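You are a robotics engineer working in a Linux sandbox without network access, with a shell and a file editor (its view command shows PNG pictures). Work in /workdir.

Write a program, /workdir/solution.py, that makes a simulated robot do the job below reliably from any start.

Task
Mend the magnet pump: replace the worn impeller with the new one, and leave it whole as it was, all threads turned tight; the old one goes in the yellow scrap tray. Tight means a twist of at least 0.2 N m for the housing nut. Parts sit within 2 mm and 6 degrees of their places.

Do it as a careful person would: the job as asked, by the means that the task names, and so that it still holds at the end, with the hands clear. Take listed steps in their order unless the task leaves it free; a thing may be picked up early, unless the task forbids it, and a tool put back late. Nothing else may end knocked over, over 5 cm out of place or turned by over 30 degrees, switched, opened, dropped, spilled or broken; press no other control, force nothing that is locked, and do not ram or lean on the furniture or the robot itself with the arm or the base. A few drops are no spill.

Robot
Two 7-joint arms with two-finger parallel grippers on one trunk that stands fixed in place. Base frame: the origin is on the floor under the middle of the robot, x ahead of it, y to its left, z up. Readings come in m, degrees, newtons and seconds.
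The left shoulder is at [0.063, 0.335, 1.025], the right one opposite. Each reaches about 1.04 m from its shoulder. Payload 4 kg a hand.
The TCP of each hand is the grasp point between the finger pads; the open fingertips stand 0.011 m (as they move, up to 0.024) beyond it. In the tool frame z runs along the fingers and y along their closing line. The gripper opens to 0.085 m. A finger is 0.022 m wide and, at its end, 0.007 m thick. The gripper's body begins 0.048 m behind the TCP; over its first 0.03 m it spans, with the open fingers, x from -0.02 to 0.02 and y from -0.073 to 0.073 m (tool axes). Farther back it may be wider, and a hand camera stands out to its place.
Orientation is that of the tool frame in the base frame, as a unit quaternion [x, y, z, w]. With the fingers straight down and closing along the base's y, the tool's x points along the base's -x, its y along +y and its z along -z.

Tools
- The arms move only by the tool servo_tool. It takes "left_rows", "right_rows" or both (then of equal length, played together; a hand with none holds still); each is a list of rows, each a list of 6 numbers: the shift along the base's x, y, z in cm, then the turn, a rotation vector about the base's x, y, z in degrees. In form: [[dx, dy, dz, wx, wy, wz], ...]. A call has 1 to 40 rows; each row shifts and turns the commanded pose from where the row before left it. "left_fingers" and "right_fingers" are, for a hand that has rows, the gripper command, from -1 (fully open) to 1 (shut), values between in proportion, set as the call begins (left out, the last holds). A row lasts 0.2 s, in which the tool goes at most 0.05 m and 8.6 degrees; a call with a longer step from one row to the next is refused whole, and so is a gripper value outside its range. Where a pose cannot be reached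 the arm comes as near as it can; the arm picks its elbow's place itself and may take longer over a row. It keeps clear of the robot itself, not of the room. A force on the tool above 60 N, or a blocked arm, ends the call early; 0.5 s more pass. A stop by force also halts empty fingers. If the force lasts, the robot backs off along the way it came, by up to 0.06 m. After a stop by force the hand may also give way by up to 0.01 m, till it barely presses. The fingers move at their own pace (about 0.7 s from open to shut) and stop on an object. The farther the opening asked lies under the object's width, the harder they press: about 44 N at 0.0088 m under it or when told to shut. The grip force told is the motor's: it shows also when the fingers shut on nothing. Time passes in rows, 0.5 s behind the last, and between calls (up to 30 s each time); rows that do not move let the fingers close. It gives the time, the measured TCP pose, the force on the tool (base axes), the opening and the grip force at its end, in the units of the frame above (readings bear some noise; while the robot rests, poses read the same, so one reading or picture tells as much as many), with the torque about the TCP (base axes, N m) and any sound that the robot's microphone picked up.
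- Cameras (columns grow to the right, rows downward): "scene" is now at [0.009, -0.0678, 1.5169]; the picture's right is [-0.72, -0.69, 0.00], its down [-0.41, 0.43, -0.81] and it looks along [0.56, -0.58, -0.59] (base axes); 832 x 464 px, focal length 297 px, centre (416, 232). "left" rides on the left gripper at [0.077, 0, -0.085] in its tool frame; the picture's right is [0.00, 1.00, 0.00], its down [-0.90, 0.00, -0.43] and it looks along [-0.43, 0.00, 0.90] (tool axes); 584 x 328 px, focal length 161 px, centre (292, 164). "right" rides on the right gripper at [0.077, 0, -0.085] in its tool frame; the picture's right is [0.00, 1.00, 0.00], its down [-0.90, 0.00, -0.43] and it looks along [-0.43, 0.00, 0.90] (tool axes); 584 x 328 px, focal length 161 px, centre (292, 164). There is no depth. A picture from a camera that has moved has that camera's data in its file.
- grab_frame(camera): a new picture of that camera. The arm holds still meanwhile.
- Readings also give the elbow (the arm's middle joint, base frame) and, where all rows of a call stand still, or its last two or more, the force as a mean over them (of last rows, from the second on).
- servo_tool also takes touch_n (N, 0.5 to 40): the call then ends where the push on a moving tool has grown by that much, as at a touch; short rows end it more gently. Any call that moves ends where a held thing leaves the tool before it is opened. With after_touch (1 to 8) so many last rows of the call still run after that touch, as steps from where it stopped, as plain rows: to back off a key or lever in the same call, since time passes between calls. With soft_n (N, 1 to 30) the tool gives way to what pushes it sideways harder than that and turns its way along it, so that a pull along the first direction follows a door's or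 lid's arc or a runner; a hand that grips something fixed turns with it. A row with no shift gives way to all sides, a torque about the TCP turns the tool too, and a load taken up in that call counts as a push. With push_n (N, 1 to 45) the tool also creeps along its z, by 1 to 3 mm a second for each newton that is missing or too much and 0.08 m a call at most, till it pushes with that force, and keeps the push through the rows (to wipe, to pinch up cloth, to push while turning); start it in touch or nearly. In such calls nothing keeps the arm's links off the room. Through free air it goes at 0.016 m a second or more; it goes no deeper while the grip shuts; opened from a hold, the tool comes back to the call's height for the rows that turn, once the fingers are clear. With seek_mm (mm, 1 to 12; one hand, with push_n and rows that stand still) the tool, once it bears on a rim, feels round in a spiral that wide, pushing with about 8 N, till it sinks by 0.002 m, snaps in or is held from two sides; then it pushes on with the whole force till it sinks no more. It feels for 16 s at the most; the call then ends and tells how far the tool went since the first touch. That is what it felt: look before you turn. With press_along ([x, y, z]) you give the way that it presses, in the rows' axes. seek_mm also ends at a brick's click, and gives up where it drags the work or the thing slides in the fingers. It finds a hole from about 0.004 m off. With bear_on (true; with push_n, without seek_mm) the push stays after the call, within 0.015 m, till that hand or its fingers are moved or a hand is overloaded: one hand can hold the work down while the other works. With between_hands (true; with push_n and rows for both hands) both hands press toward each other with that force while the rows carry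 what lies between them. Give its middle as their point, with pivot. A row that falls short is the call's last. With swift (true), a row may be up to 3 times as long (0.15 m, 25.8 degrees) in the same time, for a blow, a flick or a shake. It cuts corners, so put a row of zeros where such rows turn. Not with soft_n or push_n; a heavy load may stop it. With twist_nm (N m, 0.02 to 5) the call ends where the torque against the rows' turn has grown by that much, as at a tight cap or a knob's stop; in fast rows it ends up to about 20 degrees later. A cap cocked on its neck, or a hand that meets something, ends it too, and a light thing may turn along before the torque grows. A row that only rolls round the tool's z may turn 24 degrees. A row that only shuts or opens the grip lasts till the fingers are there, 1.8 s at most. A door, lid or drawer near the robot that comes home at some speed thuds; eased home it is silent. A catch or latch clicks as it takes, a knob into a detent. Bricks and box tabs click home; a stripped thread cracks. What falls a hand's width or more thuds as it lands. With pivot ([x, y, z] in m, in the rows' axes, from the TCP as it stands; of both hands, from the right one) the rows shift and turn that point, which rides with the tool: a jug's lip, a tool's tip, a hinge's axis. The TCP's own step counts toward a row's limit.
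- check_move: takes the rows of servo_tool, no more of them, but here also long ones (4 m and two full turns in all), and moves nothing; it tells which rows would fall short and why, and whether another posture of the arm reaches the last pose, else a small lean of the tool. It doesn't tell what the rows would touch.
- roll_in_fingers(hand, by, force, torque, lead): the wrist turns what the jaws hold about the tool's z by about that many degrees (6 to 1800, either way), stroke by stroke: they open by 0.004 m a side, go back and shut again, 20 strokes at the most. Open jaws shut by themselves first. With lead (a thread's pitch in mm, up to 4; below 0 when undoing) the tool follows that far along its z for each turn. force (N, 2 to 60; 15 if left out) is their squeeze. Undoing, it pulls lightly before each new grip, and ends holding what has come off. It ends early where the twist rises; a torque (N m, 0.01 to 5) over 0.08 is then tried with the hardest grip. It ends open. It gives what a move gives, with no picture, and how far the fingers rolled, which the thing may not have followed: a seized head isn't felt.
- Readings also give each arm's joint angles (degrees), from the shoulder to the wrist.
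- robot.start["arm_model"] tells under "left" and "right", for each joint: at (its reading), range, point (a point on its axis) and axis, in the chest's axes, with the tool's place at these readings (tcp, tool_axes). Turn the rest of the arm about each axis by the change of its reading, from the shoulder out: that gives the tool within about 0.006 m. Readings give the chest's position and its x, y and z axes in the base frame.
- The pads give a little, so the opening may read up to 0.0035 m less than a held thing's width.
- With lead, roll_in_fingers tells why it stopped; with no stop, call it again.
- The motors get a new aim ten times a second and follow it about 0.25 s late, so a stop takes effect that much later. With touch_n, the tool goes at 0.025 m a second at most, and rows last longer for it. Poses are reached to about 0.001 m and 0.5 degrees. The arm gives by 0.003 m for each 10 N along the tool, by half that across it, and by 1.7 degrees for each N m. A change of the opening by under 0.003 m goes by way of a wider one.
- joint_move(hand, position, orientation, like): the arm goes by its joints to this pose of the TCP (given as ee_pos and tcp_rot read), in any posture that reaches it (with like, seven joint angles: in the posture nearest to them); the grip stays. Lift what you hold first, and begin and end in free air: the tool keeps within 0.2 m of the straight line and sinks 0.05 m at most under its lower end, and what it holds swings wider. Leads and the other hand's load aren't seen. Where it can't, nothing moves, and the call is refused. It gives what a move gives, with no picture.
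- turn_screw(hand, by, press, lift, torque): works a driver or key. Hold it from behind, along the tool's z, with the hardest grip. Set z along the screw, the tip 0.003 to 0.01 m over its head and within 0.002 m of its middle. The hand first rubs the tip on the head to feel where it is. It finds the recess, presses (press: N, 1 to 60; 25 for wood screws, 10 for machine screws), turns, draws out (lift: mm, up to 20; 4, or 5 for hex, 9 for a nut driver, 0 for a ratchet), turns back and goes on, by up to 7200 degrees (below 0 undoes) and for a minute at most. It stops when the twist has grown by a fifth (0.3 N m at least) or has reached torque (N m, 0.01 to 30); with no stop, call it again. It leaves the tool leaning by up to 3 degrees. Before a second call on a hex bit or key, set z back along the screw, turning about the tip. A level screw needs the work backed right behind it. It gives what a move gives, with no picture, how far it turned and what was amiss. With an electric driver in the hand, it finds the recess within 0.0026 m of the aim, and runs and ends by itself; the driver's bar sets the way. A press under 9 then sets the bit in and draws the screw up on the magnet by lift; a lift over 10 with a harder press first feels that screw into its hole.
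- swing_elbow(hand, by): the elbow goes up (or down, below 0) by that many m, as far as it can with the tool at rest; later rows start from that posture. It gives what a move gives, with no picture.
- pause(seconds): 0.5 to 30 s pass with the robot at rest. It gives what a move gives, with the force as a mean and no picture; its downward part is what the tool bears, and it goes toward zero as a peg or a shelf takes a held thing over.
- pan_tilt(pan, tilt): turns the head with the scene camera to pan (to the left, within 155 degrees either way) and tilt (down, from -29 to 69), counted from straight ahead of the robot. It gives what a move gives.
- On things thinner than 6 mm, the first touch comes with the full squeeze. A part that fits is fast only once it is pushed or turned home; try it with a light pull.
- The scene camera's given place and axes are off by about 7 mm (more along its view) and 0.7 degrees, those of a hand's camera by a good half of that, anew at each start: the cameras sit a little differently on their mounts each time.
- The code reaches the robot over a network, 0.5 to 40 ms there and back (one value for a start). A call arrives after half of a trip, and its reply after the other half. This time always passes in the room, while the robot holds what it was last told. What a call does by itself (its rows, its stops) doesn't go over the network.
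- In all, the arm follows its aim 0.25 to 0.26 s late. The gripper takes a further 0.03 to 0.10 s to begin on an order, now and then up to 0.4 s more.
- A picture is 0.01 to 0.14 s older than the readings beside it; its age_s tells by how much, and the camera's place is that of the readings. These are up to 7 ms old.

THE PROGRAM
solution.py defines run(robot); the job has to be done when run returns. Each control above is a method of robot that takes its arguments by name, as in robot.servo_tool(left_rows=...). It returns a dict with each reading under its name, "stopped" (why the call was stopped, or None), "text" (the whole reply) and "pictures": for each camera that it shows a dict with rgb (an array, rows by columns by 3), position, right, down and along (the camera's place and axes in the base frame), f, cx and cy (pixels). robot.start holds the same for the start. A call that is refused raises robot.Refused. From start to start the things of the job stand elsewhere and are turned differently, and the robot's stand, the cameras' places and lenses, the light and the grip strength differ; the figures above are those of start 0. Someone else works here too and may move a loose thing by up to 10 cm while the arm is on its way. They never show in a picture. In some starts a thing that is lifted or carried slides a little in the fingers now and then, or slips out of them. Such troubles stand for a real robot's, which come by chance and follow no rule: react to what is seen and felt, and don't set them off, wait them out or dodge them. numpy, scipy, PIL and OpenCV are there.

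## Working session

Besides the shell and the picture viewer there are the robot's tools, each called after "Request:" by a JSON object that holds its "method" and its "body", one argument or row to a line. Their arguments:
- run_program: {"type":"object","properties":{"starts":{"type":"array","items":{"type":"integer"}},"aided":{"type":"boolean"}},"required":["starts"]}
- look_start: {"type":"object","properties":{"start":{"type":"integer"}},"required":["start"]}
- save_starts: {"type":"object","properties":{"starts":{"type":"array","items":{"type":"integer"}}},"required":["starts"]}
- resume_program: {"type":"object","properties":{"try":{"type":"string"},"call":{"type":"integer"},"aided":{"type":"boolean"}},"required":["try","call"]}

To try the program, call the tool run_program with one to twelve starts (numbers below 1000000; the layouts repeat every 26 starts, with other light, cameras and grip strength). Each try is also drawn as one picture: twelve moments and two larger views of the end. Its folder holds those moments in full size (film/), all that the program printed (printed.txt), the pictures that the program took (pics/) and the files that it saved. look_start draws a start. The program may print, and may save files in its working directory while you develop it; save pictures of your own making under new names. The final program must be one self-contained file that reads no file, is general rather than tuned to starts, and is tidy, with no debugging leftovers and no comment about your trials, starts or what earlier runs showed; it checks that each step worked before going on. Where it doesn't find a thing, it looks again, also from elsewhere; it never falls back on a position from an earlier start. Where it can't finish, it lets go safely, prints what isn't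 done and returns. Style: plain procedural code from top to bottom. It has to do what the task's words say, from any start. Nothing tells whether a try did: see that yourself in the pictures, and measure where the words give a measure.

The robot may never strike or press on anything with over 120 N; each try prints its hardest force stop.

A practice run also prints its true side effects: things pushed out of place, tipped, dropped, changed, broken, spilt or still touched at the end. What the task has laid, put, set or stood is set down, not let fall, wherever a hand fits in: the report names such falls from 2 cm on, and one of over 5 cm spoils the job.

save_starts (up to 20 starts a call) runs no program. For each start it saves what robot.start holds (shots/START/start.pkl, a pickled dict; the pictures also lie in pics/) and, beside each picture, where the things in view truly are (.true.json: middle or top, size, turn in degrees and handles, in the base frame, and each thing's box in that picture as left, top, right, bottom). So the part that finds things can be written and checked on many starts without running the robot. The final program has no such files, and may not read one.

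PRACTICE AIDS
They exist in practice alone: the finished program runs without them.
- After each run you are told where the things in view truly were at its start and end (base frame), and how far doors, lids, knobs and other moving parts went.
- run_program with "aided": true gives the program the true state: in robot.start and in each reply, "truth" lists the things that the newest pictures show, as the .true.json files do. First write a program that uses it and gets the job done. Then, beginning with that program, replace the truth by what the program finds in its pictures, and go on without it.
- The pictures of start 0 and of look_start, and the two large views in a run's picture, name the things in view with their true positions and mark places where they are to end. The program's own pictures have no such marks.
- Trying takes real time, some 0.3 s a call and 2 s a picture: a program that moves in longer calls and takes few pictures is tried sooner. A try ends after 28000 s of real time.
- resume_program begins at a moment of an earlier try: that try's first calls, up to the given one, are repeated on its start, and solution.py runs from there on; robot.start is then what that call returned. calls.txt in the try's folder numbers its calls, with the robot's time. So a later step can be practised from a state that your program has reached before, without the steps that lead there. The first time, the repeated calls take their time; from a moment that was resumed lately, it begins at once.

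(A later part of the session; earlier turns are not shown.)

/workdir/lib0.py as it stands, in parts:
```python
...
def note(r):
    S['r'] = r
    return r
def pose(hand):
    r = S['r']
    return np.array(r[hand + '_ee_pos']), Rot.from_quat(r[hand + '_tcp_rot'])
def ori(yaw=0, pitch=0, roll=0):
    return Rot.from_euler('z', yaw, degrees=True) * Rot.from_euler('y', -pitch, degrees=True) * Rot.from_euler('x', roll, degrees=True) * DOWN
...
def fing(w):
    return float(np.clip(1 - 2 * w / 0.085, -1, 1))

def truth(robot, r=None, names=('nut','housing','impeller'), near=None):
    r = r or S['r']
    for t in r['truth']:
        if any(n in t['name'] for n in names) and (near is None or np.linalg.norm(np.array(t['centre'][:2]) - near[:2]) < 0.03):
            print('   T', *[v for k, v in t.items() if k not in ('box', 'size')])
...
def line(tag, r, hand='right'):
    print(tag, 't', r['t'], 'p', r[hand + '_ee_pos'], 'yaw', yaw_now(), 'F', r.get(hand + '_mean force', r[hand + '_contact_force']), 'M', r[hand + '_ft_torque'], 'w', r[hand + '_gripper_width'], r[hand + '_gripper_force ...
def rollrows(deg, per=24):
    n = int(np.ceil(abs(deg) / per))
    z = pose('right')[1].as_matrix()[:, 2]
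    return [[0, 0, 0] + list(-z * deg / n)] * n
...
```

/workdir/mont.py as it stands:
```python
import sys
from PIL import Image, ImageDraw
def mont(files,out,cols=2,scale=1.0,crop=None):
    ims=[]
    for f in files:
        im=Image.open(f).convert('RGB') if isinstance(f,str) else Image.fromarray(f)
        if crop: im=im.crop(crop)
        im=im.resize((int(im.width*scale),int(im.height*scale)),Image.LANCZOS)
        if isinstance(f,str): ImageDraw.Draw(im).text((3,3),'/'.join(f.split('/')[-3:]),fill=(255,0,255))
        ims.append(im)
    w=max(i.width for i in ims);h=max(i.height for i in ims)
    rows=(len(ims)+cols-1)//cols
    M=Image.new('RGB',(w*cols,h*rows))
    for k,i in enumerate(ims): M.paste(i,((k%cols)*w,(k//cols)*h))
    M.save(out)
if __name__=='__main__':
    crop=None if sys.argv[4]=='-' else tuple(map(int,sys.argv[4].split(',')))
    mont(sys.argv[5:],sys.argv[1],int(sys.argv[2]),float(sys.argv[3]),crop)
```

```bash
cd /workdir; cat $(ls -d runs/* | tail -1)/printed.txt | cut -c1-230 | head -48
```

```text
0.01 [[-0.1, -0.2, 0.1], [1.0, -0.2, 0.1], [-0.1, 0.2, 0.2], [-0.1, 0.0, 0.0], [-0.0, 1.2, -0.1], [-0.1, -0.1, 0.1]]
0.02 [[-0.2, 0.0, 0.0], [-0.2, 0.0, 0.0], [0.8, -0.7, -0.1], [-0.2, 0.1, 0.1], [-0.2, 0.0, 0.0], [-0.2, 0.0, 0.0]]
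0.05 [[-0.5, 0.0, 0.0], [0.9, 0.0, 0.0], [-0.0, -0.3, -0.1], [-0.5, 0.3, 0.4], [-0.5, 0.0, 0.0], [0.4, 0.7, -0.1]]
0.1 [[-0.1, -0.3, -0.2], [0.2, -0.4, 0.8], [0.4, -0.2, -0.4], [-0.2, 0.1, -0.4], [0.2, 0.6, -0.2], [-1.0, 0.0, 0.3]]
0.3 [[0.4, -0.6, -0.1], [-0.6, 0.3, -0.4], [0.3, -0.7, 0.1], [0.4, 0.3, 0.1], [-0.3, 0.1, 0.2], [-0.3, -0.3, -0.6]]
move right [ 0.693 -0.207  0.87 ] -> [0.6941, -0.2064, 0.8698] rot err [-0.12 -0.3  -0.08] F [-0.2, 0.1, 0.5] w 0.0349 stopped None t 33.2
move right [ 0.693 -0.207  0.831] -> [0.6923, -0.2076, 0.8299] rot err [ 0.12  0.3  -0.08] F [0.7, 0.3, -0.7] w 0.0349 stopped None t 35.2
move right [ 0.693 -0.207  0.831] -> [0.6932, -0.2069, 0.8323] rot err [-0.02 -0.26  0.03] F [-0.8, 0.4, -0.2] w 0.0349 stopped None t 36.0
move right [ 0.693 -0.207  0.831] -> [0.6932, -0.2067, 0.8305] rot err [-0.02 -0.26  0.03] F [0.1, 0.2, -0.9] w 0.0349 stopped None t 36.7
undo t 42.5 p [0.6862, -0.2037, 0.8325] yaw -26.3 F [-16.9, 0.2, 3.7] M [0.01, 0.22, -0.05] w 0.0241 45.8 j7 119.2 
   T housing nut [0.693, -0.207, 0.806] -162.0 0 [0.792, 0.821]
open t 49.1 p [0.6938, -0.2069, 0.8309] yaw 45.2 F [-0.1, -0.7, 0.2] M [-0.01, 0.0, -0.01] w 0.0353 0.0 j7 -122.3 
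move right [ 0.693  -0.207   0.8318] -> [0.693, -0.2076, 0.8324] rot err [-0.04  0.11  0.03] F [0.4, -0.8, -0.8] w 0.0353 stopped None t 49.8
undo t 55.6 p [0.6928, -0.2068, 0.8334] yaw -26.8 F [-1.1, 0.0, 4.8] M [-0.04, 0.1, -0.01] w 0.0246 46.0 j7 120.2 
   T housing nut [0.693, -0.207, 0.807] 127.0 0 [0.793, 0.822]
open t 61.6 p [0.6935, -0.2065, 0.8322] yaw 44.8 F [-0.5, 0.3, 0.5] M [-0.02, 0.02, -0.01] w 0.0349 0.1 j7 -123.2 
move right [ 0.693  -0.207   0.8326] -> [0.6932, -0.2074, 0.8322] rot err [0.11 0.04 0.03] F [-1.3, 0.0, -0.1] w 0.0349 stopped None t 62.3
undo t 68.0 p [0.6929, -0.2071, 0.8332] yaw -26.3 F [2.2, 3.4, 0.7] M [-0.01, -0.11, -0.05] w 0.0244 45.7 j7 117.1 
   T housing nut [0.693, -0.207, 0.808] 54.0 0 [0.793, 0.822]
open t 73.9 p [0.6931, -0.2059, 0.8334] yaw 45.0 F [0.0, 0.3, -0.2] M [0.0, -0.01, 0.02] w 0.0355 0.1 j7 -120.0 
move right [ 0.693  -0.207   0.8334] -> [0.6933, -0.2086, 0.8328] rot err [ 0.04 -0.11  0.18] F [0.3, 0.0, -0.3] w 0.0355 stopped None t 74.6
undo t 80.4 p [0.6921, -0.2069, 0.8334] yaw -26.7 F [-3.2, 3.7, 0.4] M [0.02, 0.09, -0.01] w 0.0244 45.8 j7 118.4 
   T housing nut [0.693, -0.207, 0.809] -16.0 0 [0.794, 0.823]
open t 86.7 p [0.6924, -0.2082, 0.8326] yaw 44.7 F [-0.5, 0.7, 0.2] M [-0.01, 0.02, 0.02] w 0.0352 0.0 j7 -120.9 
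move right [ 0.693  -0.207   0.8342] -> [0.6937, -0.2073, 0.8342] rot err [ 0.19 -0.17  0.39] F [-0.2, -0.2, 0.3] w 0.0352 stopped None t 87.4
undo t 93.1 p [0.6931, -0.2073, 0.8355] yaw -26.1 F [-3.8, 1.0, 4.2] M [0.01, 0.05, 0.01] w 0.0248 45.6 j7 119.0 
   T housing nut [0.693, -0.207, 0.809] -88.0 0 [0.795, 0.824]
open t 99.2 p [0.6937, -0.208, 0.8332] yaw 45.5 F [0.7, -1.0, -0.1] M [0.0, 0.04, -0.02] w 0.035 0.2 j7 -121.0 
move right [ 0.693 -0.207  0.835] -> [0.6923, -0.2068, 0.8358] rot err [-0.11 -0.04 -0.08] F [-1.4, 0.2, -0.2] w 0.035 stopped None t 99.9
undo t 105.6 p [0.6924, -0.2069, 0.8367] yaw -27.0 F [0.0, 0.0, 3.1] M [0.0, -0.02, 0.04] w 0.0242 46.0 j7 119.8 
   T housing nut [0.693, -0.207, 0.81] -160.0 0 [0.796, 0.825]
open t 111.1 p [0.6924, -0.2064, 0.8362] yaw 44.8 F [0.1, -0.6, -1.1] M [0.0, 0.02, 0.0] w 0.0352 0.0 j7 -119.7 
move right [ 0.693  -0.207   0.8358] -> [0.6929, -0.2069, 0.8347] rot err [0.02 0.26 0.18] F [1.0, -0.8, 0.3] w 0.0352 stopped None t 111.8
undo t 117.5 p [0.6931, -0.2071, 0.8354] yaw -26.7 F [-0.3, 0.0, -0.3] M [-0.02, 0.01, 0.02] w 0.0247 45.7 j7 120.6 
   T housing nut [0.693, -0.207, 0.811] 128.0 0 [0.797, 0.826]
pull t 118.7 p [0.6931, -0.2071, 0.8354] yaw -26.8 F [0.81, 0.3, -4.32] M [0.03, 0.01, 0.03] w 0.0247 45.9 j7 120.4 
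   T housing nut [0.693, -0.207, 0.811] 128.0 0 [0.797, 0.826]
back t 119.8 p [0.6931, -0.2071, 0.8354] yaw -26.8 F [-0.63, -0.38, 0.22] M [0.0, 0.06, 0.0] w 0.0247 45.7 j7 120.4 
open t 125.3 p [0.6924, -0.2076, 0.8352] yaw 44.9 F [0.2, 0.0, 0.8] M [0.02, -0.03, 0.0] w 0.0356 0.1 j7 -119.6 
undo t 131.0 p [0.6928, -0.2071, 0.8354] yaw -26.8 F [-0.9, 0.3, 1.0] M [0.05, 0.05, -0.02] w 0.0248 45.6 j7 120.4 
   T housing nut [0.693, -0.207, 0.812] 56.0 0 [0.797, 0.826]
pull t 132.1 p [0.693, -0.2073, 0.8374] yaw -27.0 F [0.01, 0.27, -0.85] M [-0.01, -0.02, 0.0] w 0.0248 46.0 j7 120.2 
   T housing nut [0.693, -0.208, 0.814] 55.0 1 [0.799, 0.828]
back t 133.2 p [0.6925, -0.2071, 0.8355] yaw -27.0 F [0.23, -0.04, -0.55] M [0.02, 0.0, -0.02] w 0.0248 45.9 j7 120.1 
open t 138.8 p [0.693, -0.2064, 0.8352] yaw 45.0 F [-1.3, 0.1, -0.2] M [0.03, -0.02, -0.02] w 0.0351 0.2 j7 -119.7 
undo t 144.6 p [0.6929, -0.207, 0.8359] yaw -26.8 F [0.3, -0.2, -0.5] M [-0.01, 0.02, -0.03] w 0.0246 45.2 j7 120.1 
   T housing nut [0.693, -0.207, 0.812] -18.0 0 [0.797, 0.826]
pull t 145.7 p [0.6928, -0.207, 0.8377] yaw -26.9 F [-0.56, -0.06, -0.59] M [0.0, 0.0, 0.01] w 0.0246 45.5 j7 120.0 
```

```bash
cd /workdir; python3 mont.py pics/a.png 4 0.58 - $(for s in 2 3 4 5 6 7 9 11 12 13 16 19 20 23 26 52; do echo shots/$s/pics/000_scene.png; done); python3 mont.py pics/b.png 4 1.0 80,60,540,290 $(for s in 2 3 4 5 6 7 9 11 12 13 16 19 20 23 26 52; do echo shots/$s/pics/000_right.png; done)
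```

```text
(no output)
```

View /workdir/pics/a.png

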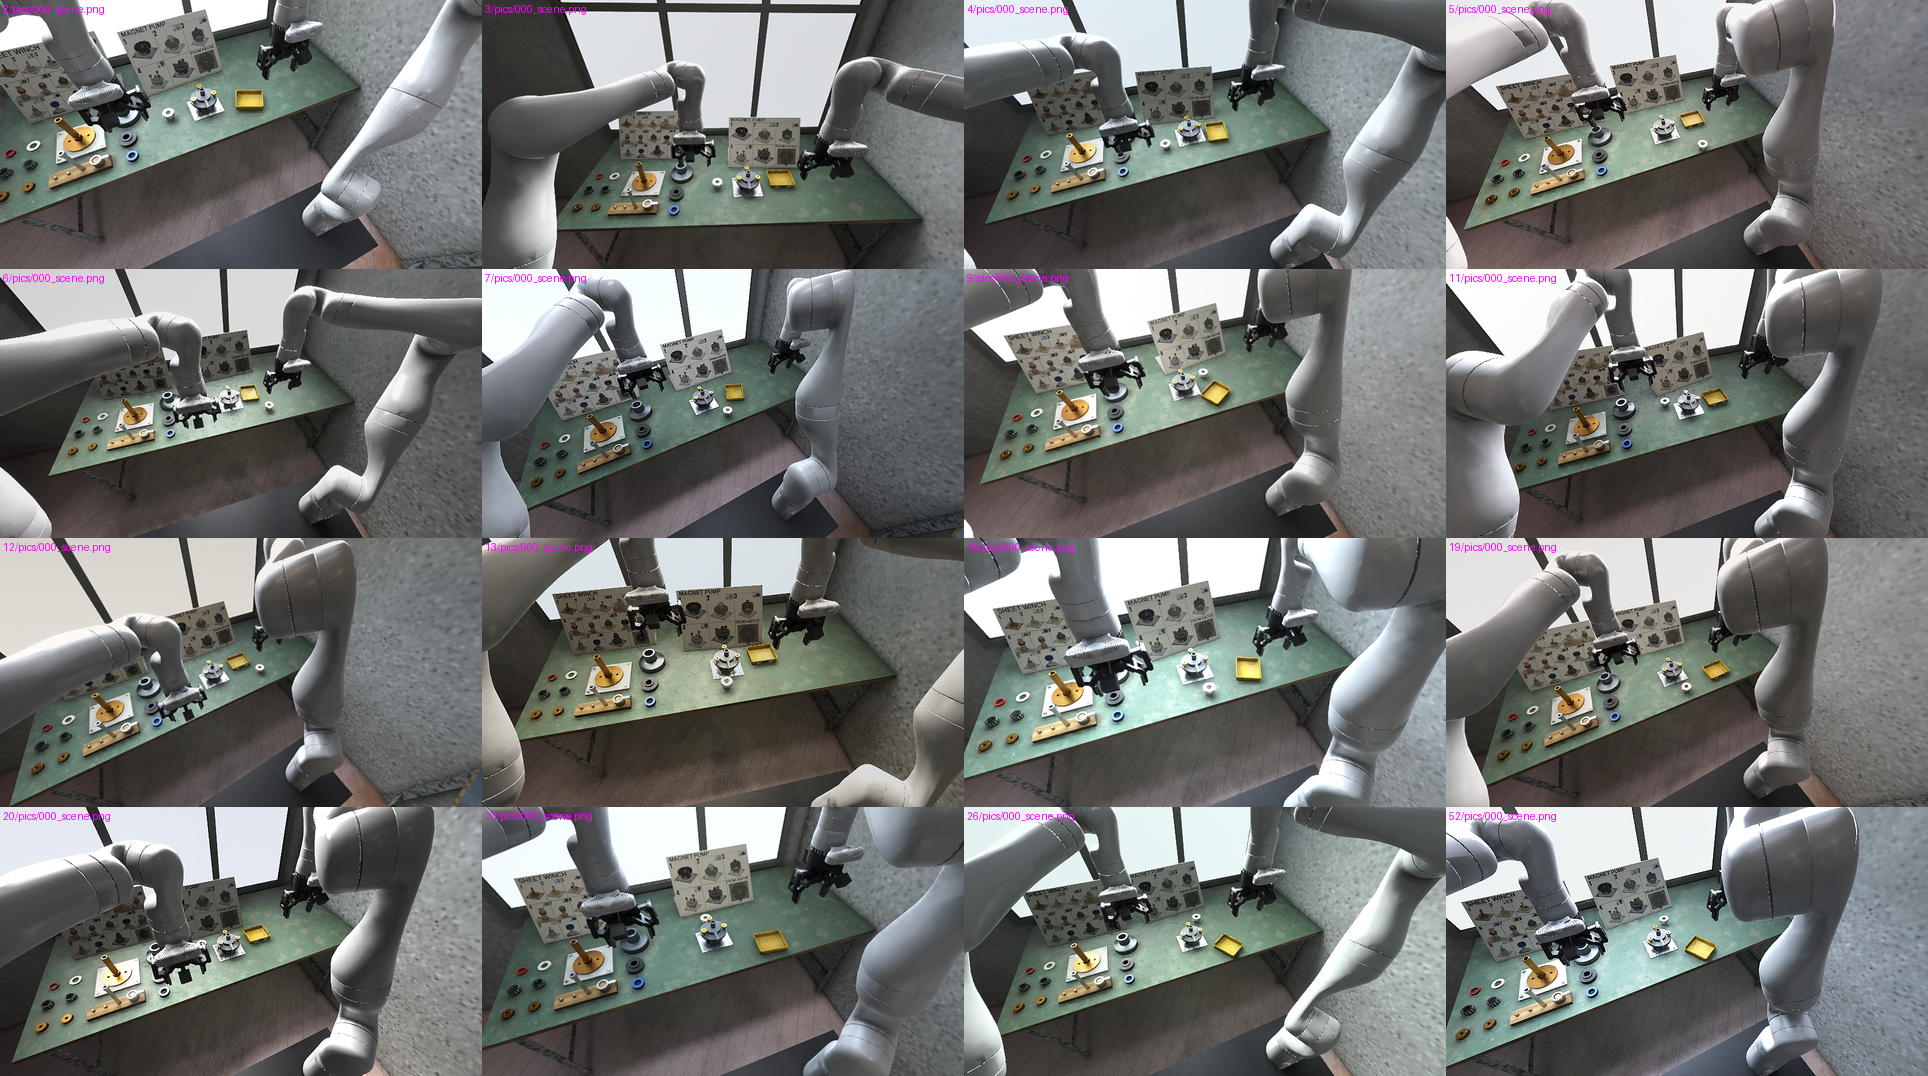

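View /workdir/pics/b.png

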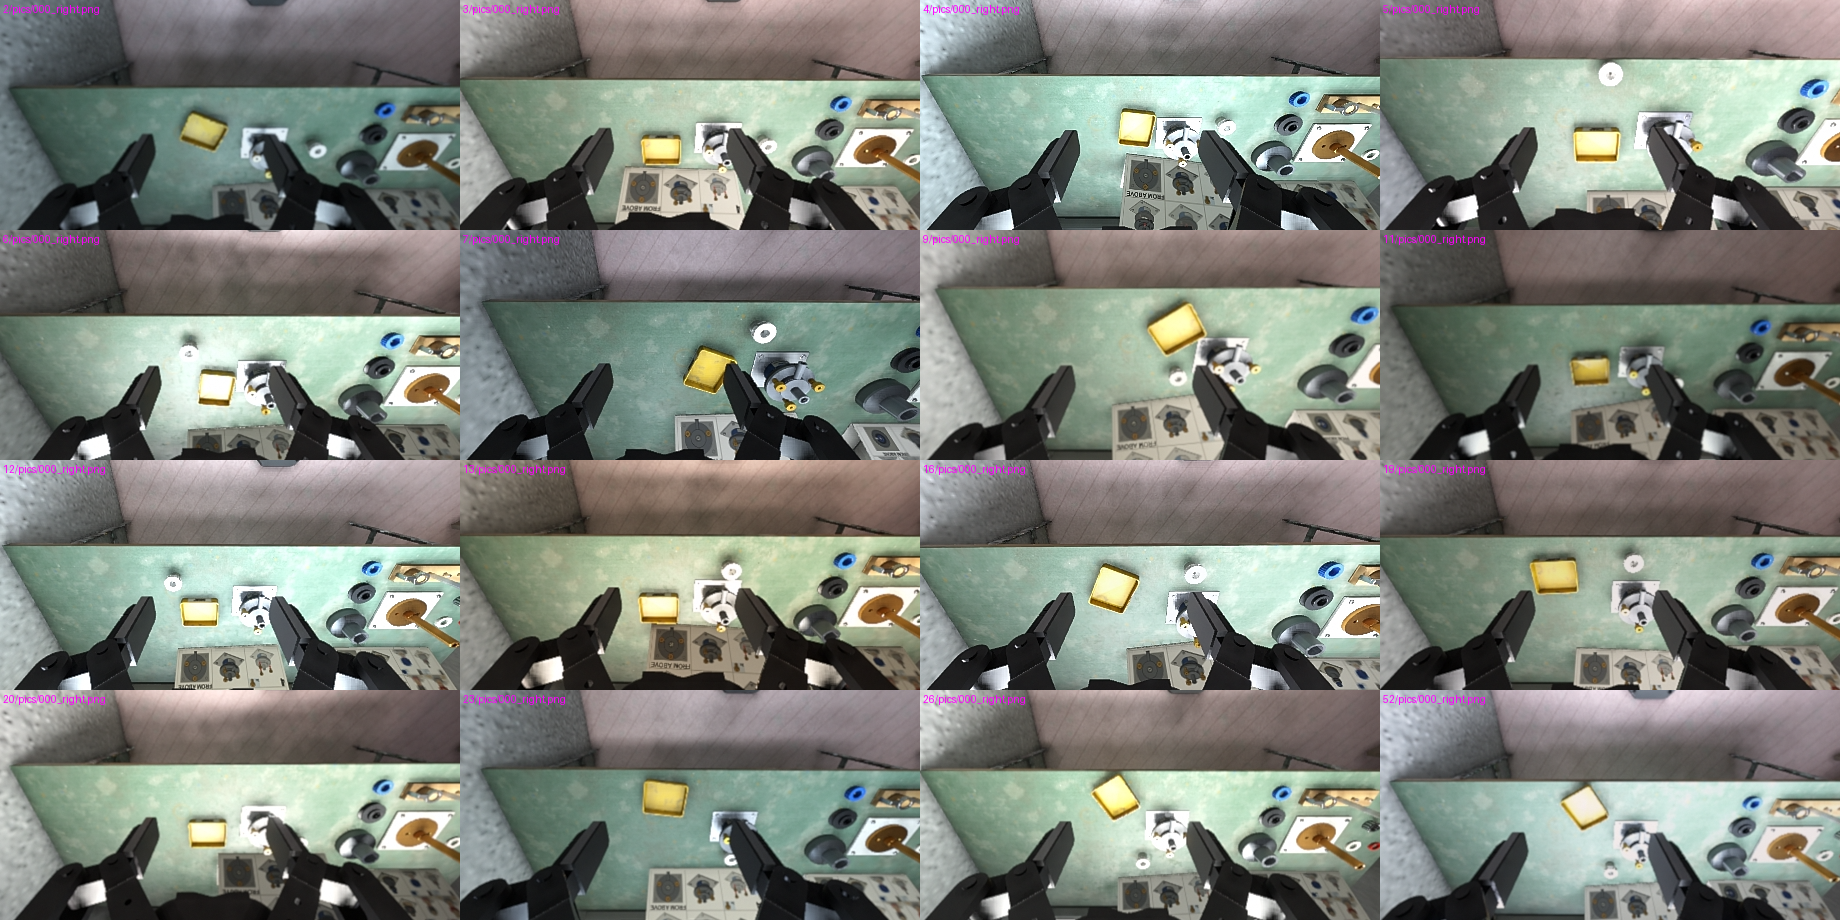

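```bash
cd /workdir; cat >> lib0.py <<'E'
def go(robot, p, R, tol=0.0005, tries=3, fingers=None, step=0.04, **kw):
    hand = 'right'
    for k in range(tries + 1):
        p0, R0 = pose(hand)
        d = np.array(p) - p0
        w = (R * R0.inv()).as_rotvec(degrees=True)
        if k and np.linalg.norm(d) < tol and np.linalg.norm(w) < 0.6: break
        if k: d, w = d * 0.7, w * 0.7
        n = int(max(1, np.ceil(np.linalg.norm(d) / step), np.ceil(np.linalg.norm(w) / 8)))
        a = dict(kw) if k == 0 else {}
        if fingers is not None and k == 0: a['right_fingers'] = fingers
        r = note(robot.servo_tool(right_rows=[list(d * 100 / n) + list(w / n)] * n + (Z if n > 2 else []), **a))
        if r['stopped']: break
    e = (pose(hand)[0] - p) * 1000
    if r['stopped'] or np.linalg.norm(e) > 1.5: line('go%s' % np.round(p, 3), r)
    return r
def shot(robot, p, R, **kw):
    go(robot, p, R, tries=0, **kw)
    return robot.grab_frame(camera='right')
def midyaw(p):
    return 180 + np.degrees(np.arctan2(p[1] + 0.33, p[0] - 0.06))
def grip(robot, f):
    return note(robot.servo_tool(right_rows=Z * 3, right_fingers=f))
def shift(robot, dx, dy, dz, **kw):
    return note(robot.servo_tool(right_rows=[[dx * 100, dy * 100, dz * 100, 0, 0, 0]] + Z * 2, **kw))
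E
cat lib0.py > solution.py; cat >> solution.py <<'E'
def run(robot):
    note(robot.start)
    h = 'right'
    C = np.array([0.71, -0.16, 0.0])
    note(robot.joint_move(hand=h, position=[0.6, -0.25, 1.0], orientation=list(ori(180).as_quat()), like=[10, 40, 0, 60, 0, 80, -10]))
    robot.grab_frame(camera=h)
    for yaw, back, z, pitch in ((90, .05, .88, 0), (135, .05, .93, 0), (180, .05, .88, 0), (270, .05, .88, 0), (270, 0.0, .88, 35), (270, 0.0, .87, 55), (180, 0.05, .88, -25)):
        a = np.radians(yaw)
        shot(robot, C + [back * np.cos(a), back * np.sin(a), z], ori(yaw, pitch))
    for ang, park in ((0, (0.56, -0.34)), (110, (0.56, -0.20)), (-110, (0.56, -0.27))):
        P = C + [0.05 * np.cos(np.radians(ang)), 0.05 * np.sin(np.radians(ang)), 0.833]
        y0 = midyaw(P) - 96
        go(robot, [P[0] - 0.02 * (ang == 0), P[1], 0.88], ori(y0), fingers=fing(0.035), tries=0)
        go(robot, P + [0, 0, 0.02], ori(y0), tries=0)
        go(robot, P, ori(y0), touch_n=5)
        for k in range(14):
            r = note(robot.servo_tool(right_rows=Z * 2 + rollrows(192), right_fingers=1))
            if k in (0, 5): line('undo', r); print(r['right_joint angles'])
            if k >= 11:
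                z0 = pose(h)[0][2]
                line('pull', shift(robot, 0, 0, 0.003))
                if pose(h)[0][2] - z0 > 0.0015: break
                shift(robot, 0, 0, -0.003)
            rows = Z * 2 + rollrows(-192)
            rows[1] = [0, 0, 0.053 if k < 11 else 0, 0, 0, 0]
            note(robot.servo_tool(right_rows=rows, right_fingers=fing(0.035)))
        truth(robot, None, ('nut',), P)
        p, R = pose(h)
        line('up', shift(robot, 0, 0, 0.008, touch_n=5))
        robot.grab_frame(camera=h)
        if ang == 0: go(robot, [0.745, -0.23, 0.852], R, tries=0)
        else: go(robot, [p[0], p[1], 0.88], R, tries=0)
        go(robot, [*park, 0.88], ori(200), tries=0)
        go(robot, [*park, 0.775], ori(200))
        line('down', go(robot, [*park, 0.76], ori(200), tries=0, touch_n=2, step=0.002))
        line('open', grip(robot, fing(0.04)))
        truth(robot, robot.grab_frame(camera=h), ('nut',), np.array(park))
        go(robot, [*park, 0.88], ori(200), tries=0)
    shot(robot, [0.52, -0.27, 0.83], ori(180))
    shot(robot, [0.56, -0.27, 0.80], ori(180, 40))
    go(robot, [0.6, -0.2, 0.9], ori(180), tries=0)
    for yaw, back, z, pitch in ((90, .05, .88, 0), (180, .05, .88, 0), (270, .05, .88, 0), (270, 0.0, .87, 55)):
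        a = np.radians(yaw)
        shot(robot, C + [back * np.cos(a), back * np.sin(a), z], ori(yaw, pitch))
    go(robot, C + [0, 0, 0.88], ori(180), tries=0, fingers=-1)
E
```

```text
(no output)
```

Request:
{"method": "run_program", "body": {
  "starts": [3],
  "aided": true
}}

```text
start 3: the program ran to its end; ended at 391 s after 148 calls; force stops 0; side effects: none; picture: runs/009_start3/film.png
truly, at the start (base frame, m): new impeller middle [0.714, -0.003, 0.747], turned 51.0 degrees; pump housing middle [0.702, -0.16, 0.813], turned -90.0 degrees; housing nut middle [0.76, -0.16, 0.805], turned -90.0 degrees; housing nut middle [0.693, -0.113, 0.805], turned -90.0 degrees; housing nut middle [0.693, -0.207, 0.805], turned -90.0 degrees; yellow scrap tray top [0.75, -0.35, 0.729], turned -90.0 degrees; crown ring middle [0.575, 0.2, 0.734], turned -90.0 degrees; tailing jaw middle [0.67, 0.205, 0.739], turned -90.0 degrees; line feeder middle [0.59, 0.307, 0.759], turned -90.0 degrees; drive shaft middle [0.59, 0.38, 0.799], turned -90.0 degrees; winch drum middle [0.805, 0.195, 0.765], turned -90.0 degrees; winch parts block middle [0.59, 0.39, 0.748], turned -90.0 degrees
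truly, at the end (base frame, m): new impeller middle [0.714, -0.003, 0.747], turned 51.0 degrees; pump housing middle [0.702, -0.16, 0.813], turned -90.0 degrees; housing nut middle [0.561, -0.341, 0.739], turned -34.0 degrees; housing nut middle [0.561, -0.2, 0.739], turned -39.0 degrees; housing nut middle [0.56, -0.271, 0.739], turned -33.0 degrees; yellow scrap tray top [0.75, -0.35, 0.729], turned -90.0 degrees; scrap tray middle [0.75, -0.35, 0.74], turned -90.0 degrees; leaflet middle [0.946, -0.285, 0.858], turned -92.0 degrees; crown ring middle [0.575, 0.2, 0.734], turned -90.0 degrees; tailing jaw middle [0.67, 0.205, 0.739], turned -90.0 degrees; line feeder middle [0.59, 0.307, 0.759], turned -90.0 degrees; winch drum middle [0.805, 0.195, 0.765], turned -90.0 degrees; drive shaft middle [0.59, 0.38, 0.799], turned -90.0 degrees; winch parts block middle [0.59, 0.39, 0.748], turned -90.0 degrees
.561, -0.2, 0.739] -39.0 0 [0.725, 0.754]
go[ 0.693 -0.207  0.88 ] t 269.4 p [0.6915, -0.2077, 0.8788] yaw 95.0 F [-0.3, -0.5, 0.2] M [0.0, 0.01, -0.01] w 0.0347 0.0 j7 -96.4 
undo t 276.7 p [0.6931, -0.2072, 0.8335] yaw -72.9 F [-0.2, 0.3, 1.9] M [-0.06, -0.01, -0.01] w 0.0248 44.0 j7 69.6 
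[-9.4, 70.4, -65.5, 52.9, 59.2, 83.6, 69.6]
undo t 314.1 p [0.6931, -0.2077, 0.8352] yaw -72.6 F [-0.7, 1.4, -0.6] M [-0.06, 0.03, 0.0] w 0.0246 43.6 j7 70.5 
[-9.8, 70.5, -66.1, 52.5, 58.6, 83.8, 70.5]
pull t 360.3 p [0.693, -0.2077, 0.841] yaw -72.8 F [0.53, -0.9, -0.43] M [0.02, 0.01, 0.02] w 0.0249 43.7 j7 71.0 
   T housing nut [0.693, -0.207, 0.815] 54.0 3 [0.799, 0.83]
up t 361.6 p [0.6926, -0.2074, 0.8485] yaw -72.8 F [-0.35, 0.07, -0.63] M [0.0, 0.02, 0.0] w 0.0249 43.4 j7 71.2 
go[ 0.56 -0.27  0.88] t 365.2 p [0.5607, -0.2708, 0.8819] yaw -160.0 F [0.3, -0.1, -1.2] M [0.0, -0.02, -0.01] w 0.0249 43.4 j7 -20.0 
go[ 0.56 -0.27  0.76] t 370.5 p [0.5596, -0.271, 0.7663] yaw -160.0 F [0.2, -0.7, 0.0] M [0.02, 0.01, -0.02] w 0.0249 44.3 j7 -26.4 stopped in row 6 (right hand): the force on the tool changed by as much as was asked; the commanded pose now lies on the row's line, as far along as the tool got
down t 370.5 p [0.5596, -0.271, 0.7663] yaw -160.0 F [0.2, -0.7, 0.0] M [0.02, 0.01, -0.02] w 0.0249 44.3 j7 -26.4 stopped in row 6 (right hand): the force on the tool changed by as much as was asked; the commanded pose now lies on the row's line, as far along as the tool got
open t 371.8 p [0.5595, -0.271, 0.7662] yaw -160.0 F [0.16, -0.22, -0.09] M [0.03, -0.02, 0.0] w 0.0397 0.0 j7 -26.4 
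   T housing nut [0.56, -0.271, 0.739] -33.0 0 [0.725, 0.754]
go[ 0.6 -0.2  0.9] t 378.1 p [0.5997, -0.1993, 0.9016] yaw -179.8 F [0.2, -0.5, -0.7] M [-0.01, -0.01, -0.01] w 0.0397 0.0 j7 -36.8 
go[ 0.71 -0.11  0.88] t 381.4 p [0.7104, -0.111, 0.8786] yaw 89.7 F [1.2, 0.1, -0.7] M [0.0, -0.02, -0.02] w 0.0397 0.0 j7 -114.9 
go[ 0.71 -0.16  0.87] t 389.4 p [0.7091, -0.1775, 0.8742] yaw -90.3 F [-0.2, -1.4, -0.3] M [0.04, -0.03, 0.02] w 0.0397 0.1 j7 69.5  right hand out of reach, approached as far as the arm can: row 5 (row 5: joint 4 at its end (1 is at the shoulder); short by 0.004 m and 4.0 degrees)
go[ 0.71 -0.16  0.88] t 390.7 p [0.7079, -0.1777, 0.8743] yaw -94.4 F [0.8, -0.4, -0.4] M [0.0, 0.02, -0.01] w 0.0853 0.0 j7 66.6  right hand out of reach, approached as far as the arm can: row 1 (row 1: joint 4 at its end (1 is at the shoulder); short by 0.003 m and 4.0 degrees)
```

```bash
cd /workdir; cat $(ls -d runs/* | tail -1)/printed.txt | cut -c1-200 | head -30
```

```text
go[ 0.66 -0.16  0.88] t 15.5 p [0.6596, -0.159, 0.8811] yaw 179.9 F [-0.3, 0.3, -0.1] M [-0.02, 0.0, 0.02] w 0.0853 0.1 j7 -15.7 
go[ 0.71 -0.16  0.88] t 20.4 p [0.7094, -0.1658, 0.8786] yaw -90.1 F [0.6, -0.3, 0.3] M [-0.02, 0.04, 0.01] w 0.0853 0.3 j7 71.1  right hand out of reach, approached as far as the arm can: row 5 (row 
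go[ 0.71 -0.16  0.87] t 21.2 p [0.7087, -0.1661, 0.8787] yaw -90.1 F [-0.8, 0.5, 0.0] M [-0.03, -0.02, 0.01] w 0.0853 0.1 j7 71.2  right hand out of reach, approached as far as the arm can: row 1 (row
undo t 34.4 p [0.7599, -0.1597, 0.8337] yaw -70.5 F [0.7, 1.0, 0.3] M [0.01, 0.05, 0.03] w 0.0247 43.0 j7 96.5 
[14.1, 74.3, 4.3, 14.8, -3.9, 90.8, 96.5]
undo t 80.1 p [0.7594, -0.1602, 0.836] yaw -70.1 F [2.3, 1.7, 0.0] M [0.01, 0.09, 0.01] w 0.0247 43.9 j7 89.2 
[8.3, 73.6, -36.3, 21.3, 34.7, 87.5, 89.2]
pull t 135.8 p [0.7599, -0.1603, 0.8416] yaw -70.5 F [0.06, -0.28, -0.36] M [0.0, -0.01, 0.01] w 0.0245 43.5 j7 95.1 
   T housing nut [0.76, -0.16, 0.814] 56.0 1 [0.799, 0.829]
up t 137.1 p [0.7595, -0.1604, 0.8499] yaw -70.5 F [0.09, -0.04, -0.5] M [-0.01, 0.04, -0.01] w 0.0245 43.7 j7 95.2 
go[ 0.56 -0.34  0.76] t 146.7 p [0.5604, -0.3406, 0.7669] yaw -160.1 F [-0.2, -0.4, 0.4] M [-0.03, 0.0, 0.03] w 0.0245 43.9 j7 28.8 stopped in row 7 (right hand): the force on the tool changed by as m
down t 146.7 p [0.5604, -0.3406, 0.7669] yaw -160.1 F [-0.2, -0.4, 0.4] M [-0.03, 0.0, 0.03] w 0.0245 43.9 j7 28.8 stopped in row 7 (right hand): the force on the tool changed by as much as was asked;
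open t 148.1 p [0.5604, -0.3406, 0.7669] yaw -160.1 F [-0.02, 0.05, 0.27] M [-0.02, -0.01, 0.02] w 0.0397 0.0 j7 28.7 
   T housing nut [0.561, -0.341, 0.739] -34.0 0 [0.725, 0.754]
undo t 159.1 p [0.6927, -0.1125, 0.8336] yaw -65.3 F [-2.4, 2.9, 0.1] M [-0.07, -0.04, 0.03] w 0.0244 43.8 j7 76.6 
[4.5, 68.5, -51.5, 44.4, 47.7, 81.7, 76.6]
undo t 201.0 p [0.6934, -0.1128, 0.8364] yaw -65.0 F [-3.4, 2.1, 1.5] M [-0.02, 0.02, 0.01] w 0.0241 43.7 j7 79.1 
[4.7, 69.2, -51.4, 41.4, 45.8, 83.7, 79.1]
pull t 252.8 p [0.6939, -0.1132, 0.8418] yaw -65.2 F [0.28, -0.16, -0.38] M [0.0, -0.01, -0.01] w 0.0248 43.9 j7 81.7 
   T housing nut [0.693, -0.112, 0.815] 55.0 6 [0.799, 0.831]
up t 254.1 p [0.6939, -0.1134, 0.8494] yaw -65.3 F [0.04, 0.15, -0.68] M [-0.02, 0.0, -0.05] w 0.0248 43.5 j7 81.9 
go[ 0.694 -0.113  0.88 ] t 254.8 p [0.6927, -0.1138, 0.8793] yaw -65.3 F [0.4, -0.4, -1.7] M [-0.02, 0.01, -0.01] w 0.0248 43.4 j7 82.8 
go[ 0.56 -0.2   0.88] t 257.9 p [0.5608, -0.1998, 0.8821] yaw -159.9 F [0.8, 0.5, -0.1] M [-0.03, 0.03, -0.01] w 0.0248 44.4 j7 -11.7 
go[ 0.56 -0.2   0.76] t 263.2 p [0.5596, -0.2, 0.7668] yaw -159.9 F [0.3, -0.1, -0.2] M [-0.02, -0.01, 0.0] w 0.0248 43.4 j7 -16.3 stopped in row 6 (right hand): the force on the tool changed by as mu
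down t 263.2 p [0.5596, -0.2, 0.7668] yaw -159.9 F [0.3, -0.1, -0.2] M [-0.02, -0.01, 0.0] w 0.0248 43.4 j7 -16.3 stopped in row 6 (right hand): the force on the tool changed by as much as was asked; 
open t 264.6 p [0.5596, -0.2, 0.7667] yaw -159.9 F [-0.14, 0.15, -0.06] M [0.03, 0.0, -0.01] w 0.0402 0.0 j7 -16.3 
   T housing nut [0.561, -0.2, 0.739] -39.0 0 [0.725, 0.754]
go[ 0.693 -0.207  0.88 ] t 269.4 p [0.6915, -0.2077, 0.8788] yaw 95.0 F [-0.3, -0.5, 0.2] M [0.0, 0.01, -0.01] w 0.0347 0.0 j7 -96.4 
undo t 276.7 p [0.6931, -0.2072, 0.8335] yaw -72.9 F [-0.2, 0.3, 1.9] M [-0.06, -0.01, -0.01] w 0.0248 44.0 j7 69.6 
[-9.4, 70.4, -65.5, 52.9, 59.2, 83.6, 69.6]
```

```bash
cd /workdir; ls runs/009_start3/pics/*right.png | xargs -n1 basename | tr '\n' ' '; tail -16 runs/009_start3/calls.txt | tr '\n' ';'; F=($(ls runs/009_start3/pics/*right.png)); python3 mont.py pics/a.png 4 1.7 160,0,440,250 ${F[2]} ${F[4]} ${F[6]} ${F[8]} ${F[9]} ${F[11]} ${F[14]} ${F[15]} ${F[16]} ${F[17]} ${F[18]} ${F[20]}
```

```text
000_right.png 003_right.png 005_right.png 008_right.png 010_right.png 013_right.png 015_right.png 017_right.png 020_right.png 062_right.png 072_right.png 111_right.png 120_right.png 157_right.png 166_right.png 169_right.png 171_right.png 175_right.png 177_right.png 179_right.png 181_right.png 133 371.9 s grab_frame;134 373.2 s servo_tool;135 374.5 s servo_tool;136 374.5 s grab_frame;137 376.4 s servo_tool;138 376.4 s grab_frame;139 378.1 s servo_tool;140 381.4 s servo_tool;141 381.4 s grab_frame;142 384.5 s servo_tool;143 384.6 s grab_frame;144 387.7 s servo_tool;145 387.7 s grab_frame;146 389.4 s servo_tool;147 389.4 s grab_frame;148 390.7 s servo_tool;
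```

View /workdir/pics/a.png

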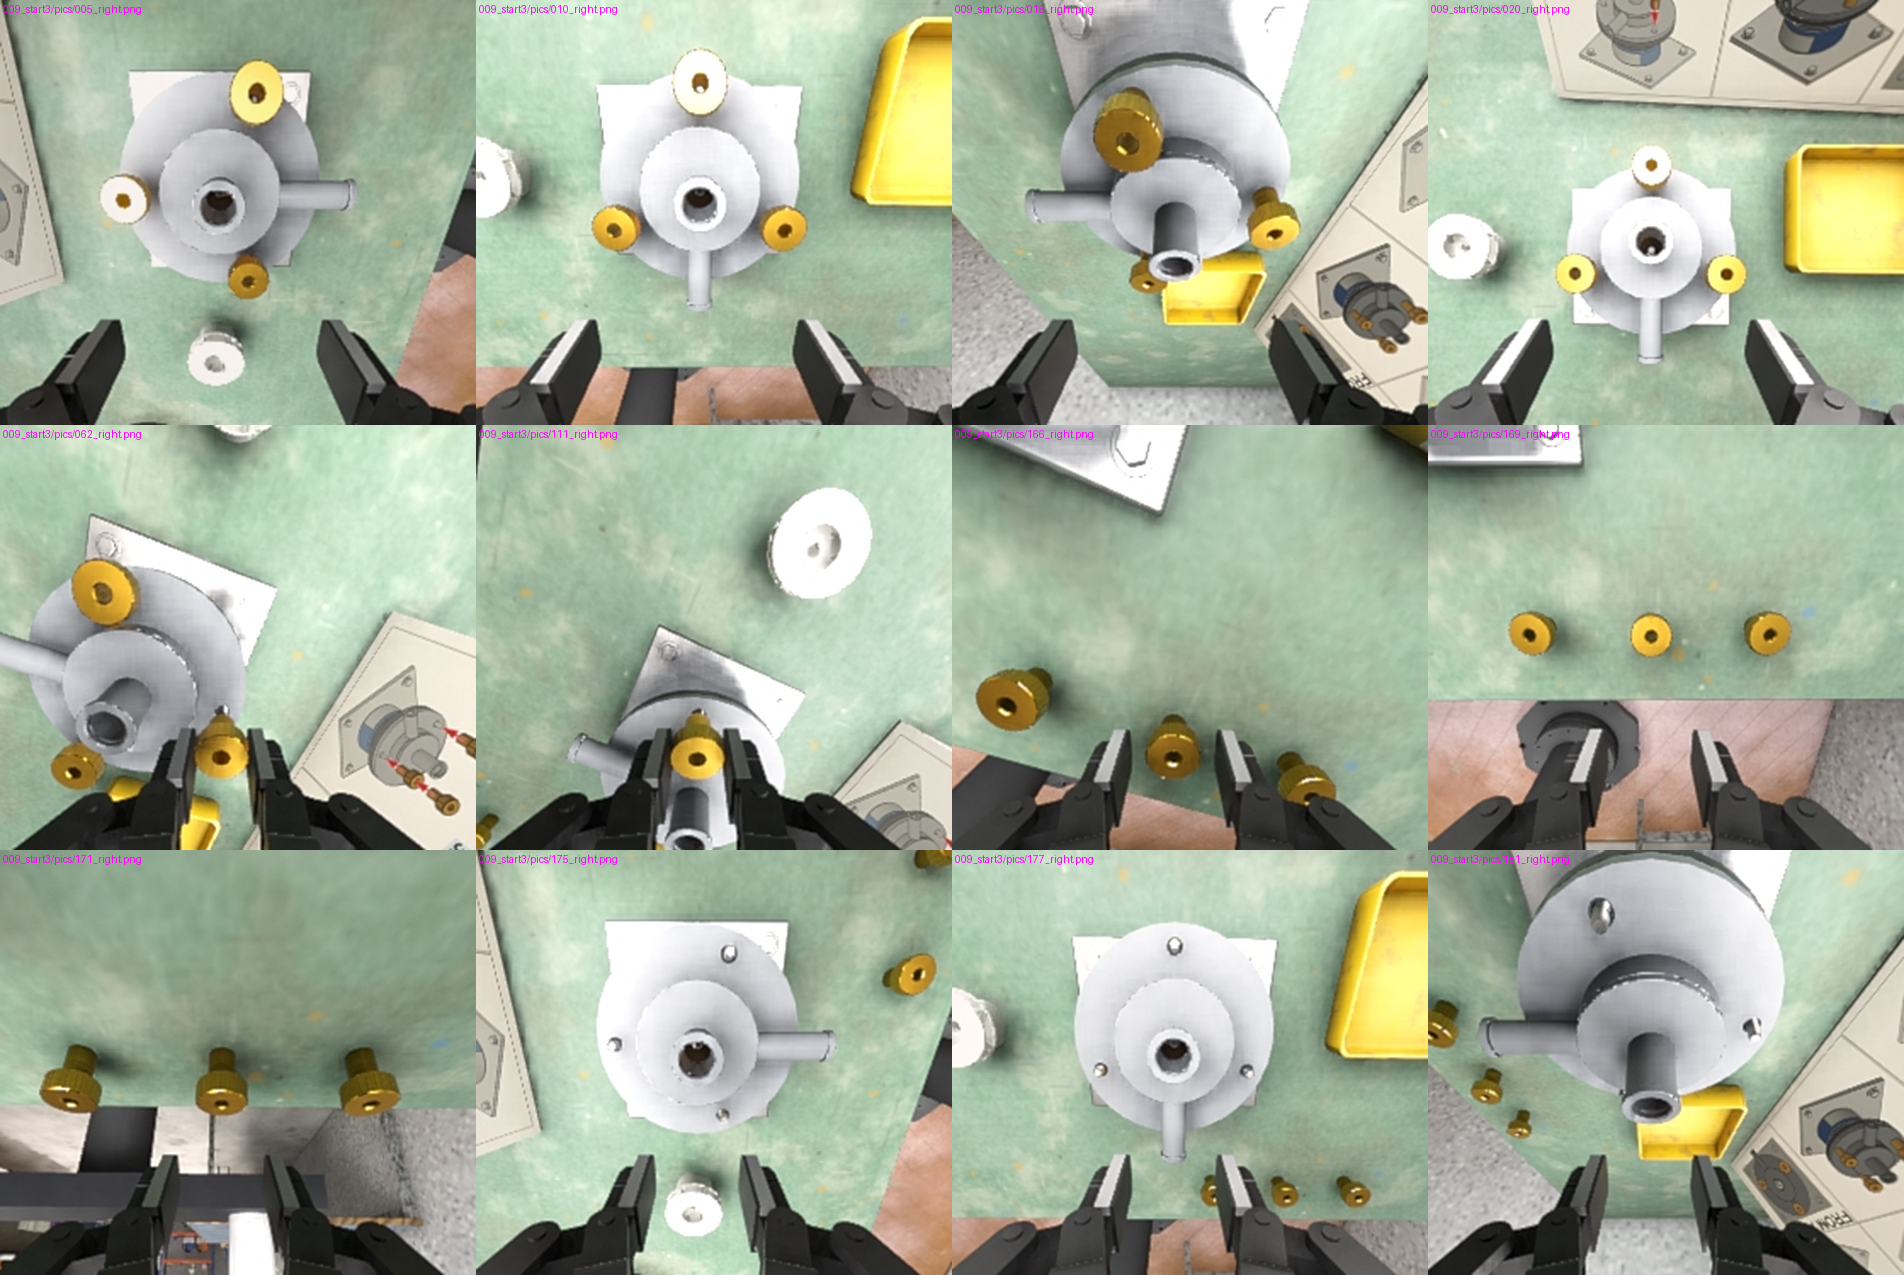

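```bash
cd /workdir; cat > dev.py <<'E'
import numpy as np, json, cv2, glob
from PIL import Image
from scipy.spatial.transform import Rotation as Rot
from scipy.optimize import least_squares
from scipy.ndimage import map_coordinates
np.set_printoptions(precision=4,suppress=True,linewidth=200)
def load(f):
    j=json.load(open(f.replace('.png','.json')))
    j['rgb']=np.array(Image.open(f).convert('RGB')); j['file']=f
    return j
def campose(v,he):
    A=np.array([v['right'],v['down'],v['along']]).T
    return np.array(v['position'])+A@he[:3], A@Rot.from_rotvec(he[3:]).as_matrix()
def proj(v,he,P):
    o,A=campose(v,he); d=(P-o)@A
    return d[...,:2]/d[...,2:]*v['f']+[v['cx']-.5,v['cy']-.5]
def circle(c,r,n=48):
    a=np.linspace(0,2*np.pi,n,endpoint=False)
    return np.array(c)+r*np.c_[np.cos(a),np.sin(a),0*a]
def draw(v,he,curves,box,k=4):
    x0,y0,x1,y1=box
    im=cv2.resize(v['rgb'][y0:y1,x0:x1],None,fx=k,fy=k,interpolation=cv2.INTER_CUBIC)
    for P in curves:
        for u in (proj(v,he,P)-[x0,y0]+.5)*k-.5: cv2.circle(im,(int(round(u[0]*16)),int(round(u[1]*16))),16,(255,0,0),-1,cv2.LINE_AA,4)
    return im
def hidden(o,P,solids):
    h=np.zeros(len(P),bool); d=o-P
    for x,y,r,z0,z1 in solids:
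        t0=np.clip((z0-P[:,2])/d[:,2],0,1);t1=np.clip((z1-P[:,2])/d[:,2],0,1)
        q=P[:,:2]-[x,y]
        t=np.clip(-(q*d[:,:2]).sum(1)/(d[:,:2]**2).sum(1),t0,t1)
        h|=(t1-t0>1e-3)&(np.linalg.norm(q+t[:,None]*d[:,:2],axis=1)<r)
    return h
def edges(v,uv,nrm,half):
    if 'f32' not in v: v['f32']=v['rgb'].astype(np.float32)
    s=np.arange(-half-.5,half+.51,.25)
    X=(uv[:,None]+nrm[:,None]*s[None,:,None]).astype(np.float32)
    I=cv2.remap(v['f32'],X[...,0],X[...,1],cv2.INTER_CUBIC)
    g=np.linalg.norm(I[:,4:]-I[:,:-4],axis=2); s=s[2:-2]
    k=(g*np.exp(-.5*(s/half)**2)).argmax(1); ok=(k>0)&(k<len(s)-1); k=np.clip(k,1,len(s)-2); i=np.arange(len(k))
    for _ in range(3): k=np.clip(k+(g[i,k+1]>g[i,k])-1*(g[i,k-1]>np.maximum(g[i,k],g[i,k+1])),1,len(s)-2)
    a,b,c=g[i,k-1],g[i,k],g[i,k+1]
    off=s[k]+.25*np.clip(.5*(a-c)/np.minimum(a-2*b+c,-1e-6),-1,1)
    return off,b*ok
def fit(views,model,x0,free,halves=(5,3,2,1.5,1.5),verbose=True):
    x=np.array(x0,float)
    for half in halves:
        obs=[]
        for v in views:
            curves,solids=model(x[6:],v); o,_=campose(v,x[:6]); ob=[]
            for P in curves:
                uv=proj(v,x[:6],P); t=np.roll(uv,-1,0)-np.roll(uv,1,0); n=t[:,::-1]*[1,-1]/np.linalg.norm(t,axis=1)[:,None]
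                off,st=edges(v,uv,n,half)
                ok=~hidden(o,P,solids)&(st>12)&(uv[:,1]>4)&(uv[:,1]<v.get('vmax',175))&(uv[:,0]>4)&(uv[:,0]<580)
                ob.append((ok,(uv+n*off[:,None])[ok],n[ok]))
            obs.append(ob)
        def res(z,split=False):
            y=x.copy();y[free]=z;out=[]
            for v,ob in zip(views,obs):
                out.append([((proj(v,y[:6],P[ok])-q)*n).sum(1) for P,(ok,q,n) in zip(model(y[6:],v)[0],ob)])
            return out if split else np.concatenate([np.concatenate(o) for o in out])
        s=least_squares(res,x[free],loss='cauchy',f_scale=max(.3,half/5),x_scale=.001); x[free]=s.x
    if verbose:
        for v,o in zip(views,res(s.x,True)): print(v['file'][-13:],' '.join('%2d:%5.2f'%(len(r),np.median(abs(r)) if len(r) else 0) for r in o))
    return x
E
cat > m1.py <<'E'
from dev import *
from mont import mont
F=sorted(glob.glob('runs/009_start3/pics/*right.png'))
V=[load(F[i]) for i in (2,3,4,5,6,8)]
ang=np.radians([0,110,-110])
def model(g,v):
    x,y=g[:2]; rn,rh,zf,rf,zv,rv,zi,ri,rb,R,zn,a=g[2:]
    N=[(x+R*np.cos(t),y+R*np.sin(t)) for t in (0,a,-a)]
    cs=[circle((x,y,zf),rf,96),circle((x,y,zv),rv),circle((x,y,zi),ri,32),circle((x,y,zi),rb,32)]
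    for n in N: cs+=[circle((*n,zn),rn,32),circle((*n,zn),rh,16)]
    sol=[(x,y,rv+.001,zf,zv-.0005),(x,y,ri+.001,zv,zi-.0005)]+[(*n,rn+.001,zn-.009,zn-.0005) for n in N]+[(*n,.007,zf,zn-.001) for n in N]
    return cs,sol
x0=np.r_[np.zeros(6),.71,-.16,.0125,.0035,.791,.061,.811,.031,.841,.011,.007,.05,.82,ang[1]]
x=fit(V,model,x0,list(range(6)),(6,5,4),False); print(x[:6])
x=fit(V,model,x,[i for i in range(len(x0))],(4,3,2,1.5,1.5)); print(x)
mont([draw(v,x[:6],model(x[6:],v)[0],(200,20,400,190),3) for v in V],'pics/a.png',3)
E
python3 m1.py
```

```text
[-0.0008  0.0043 -0.0001  0.0046  0.0137 -0.0025]
005_right.png 63: 0.20 46: 0.18 31: 0.22 32: 0.36 32: 0.15 16: 0.15 29: 0.21 16: 0.19 32: 0.17 16: 0.17
008_right.png 65: 0.22 47: 0.19 30: 0.23 32: 0.28 32: 0.25 16: 0.16 32: 0.25 16: 0.06 32: 0.21 16: 0.09
010_right.png 51: 0.10 46: 0.15 32: 0.14 32: 0.22 32: 0.21 16: 0.13 32: 0.31 16: 0.31 32: 0.25 16: 0.20
013_right.png 54: 0.17 48: 0.19 32: 0.24 32: 0.24 31: 0.13 16: 0.21 32: 0.18 16: 0.11 32: 0.30 16: 0.13
015_right.png 69: 0.23 35: 0.17 32: 0.25 32: 0.26 32: 0.23 16: 0.18 32: 0.50 16: 0.58 27: 0.28 14: 0.59
020_right.png 33: 0.18 43: 0.14 22: 0.14 32: 0.22 32: 0.20 16: 0.22 32: 0.29 16: 0.09 32: 0.17 16: 0.09
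[ 0.0008  0.0041 -0.0014  0.005   0.0039 -0.0043  0.711  -0.1596  0.0119  0.0038  0.7909  0.0612  0.8077  0.034   0.8407  0.0121  0.008   0.0503  0.82    1.9214]
```

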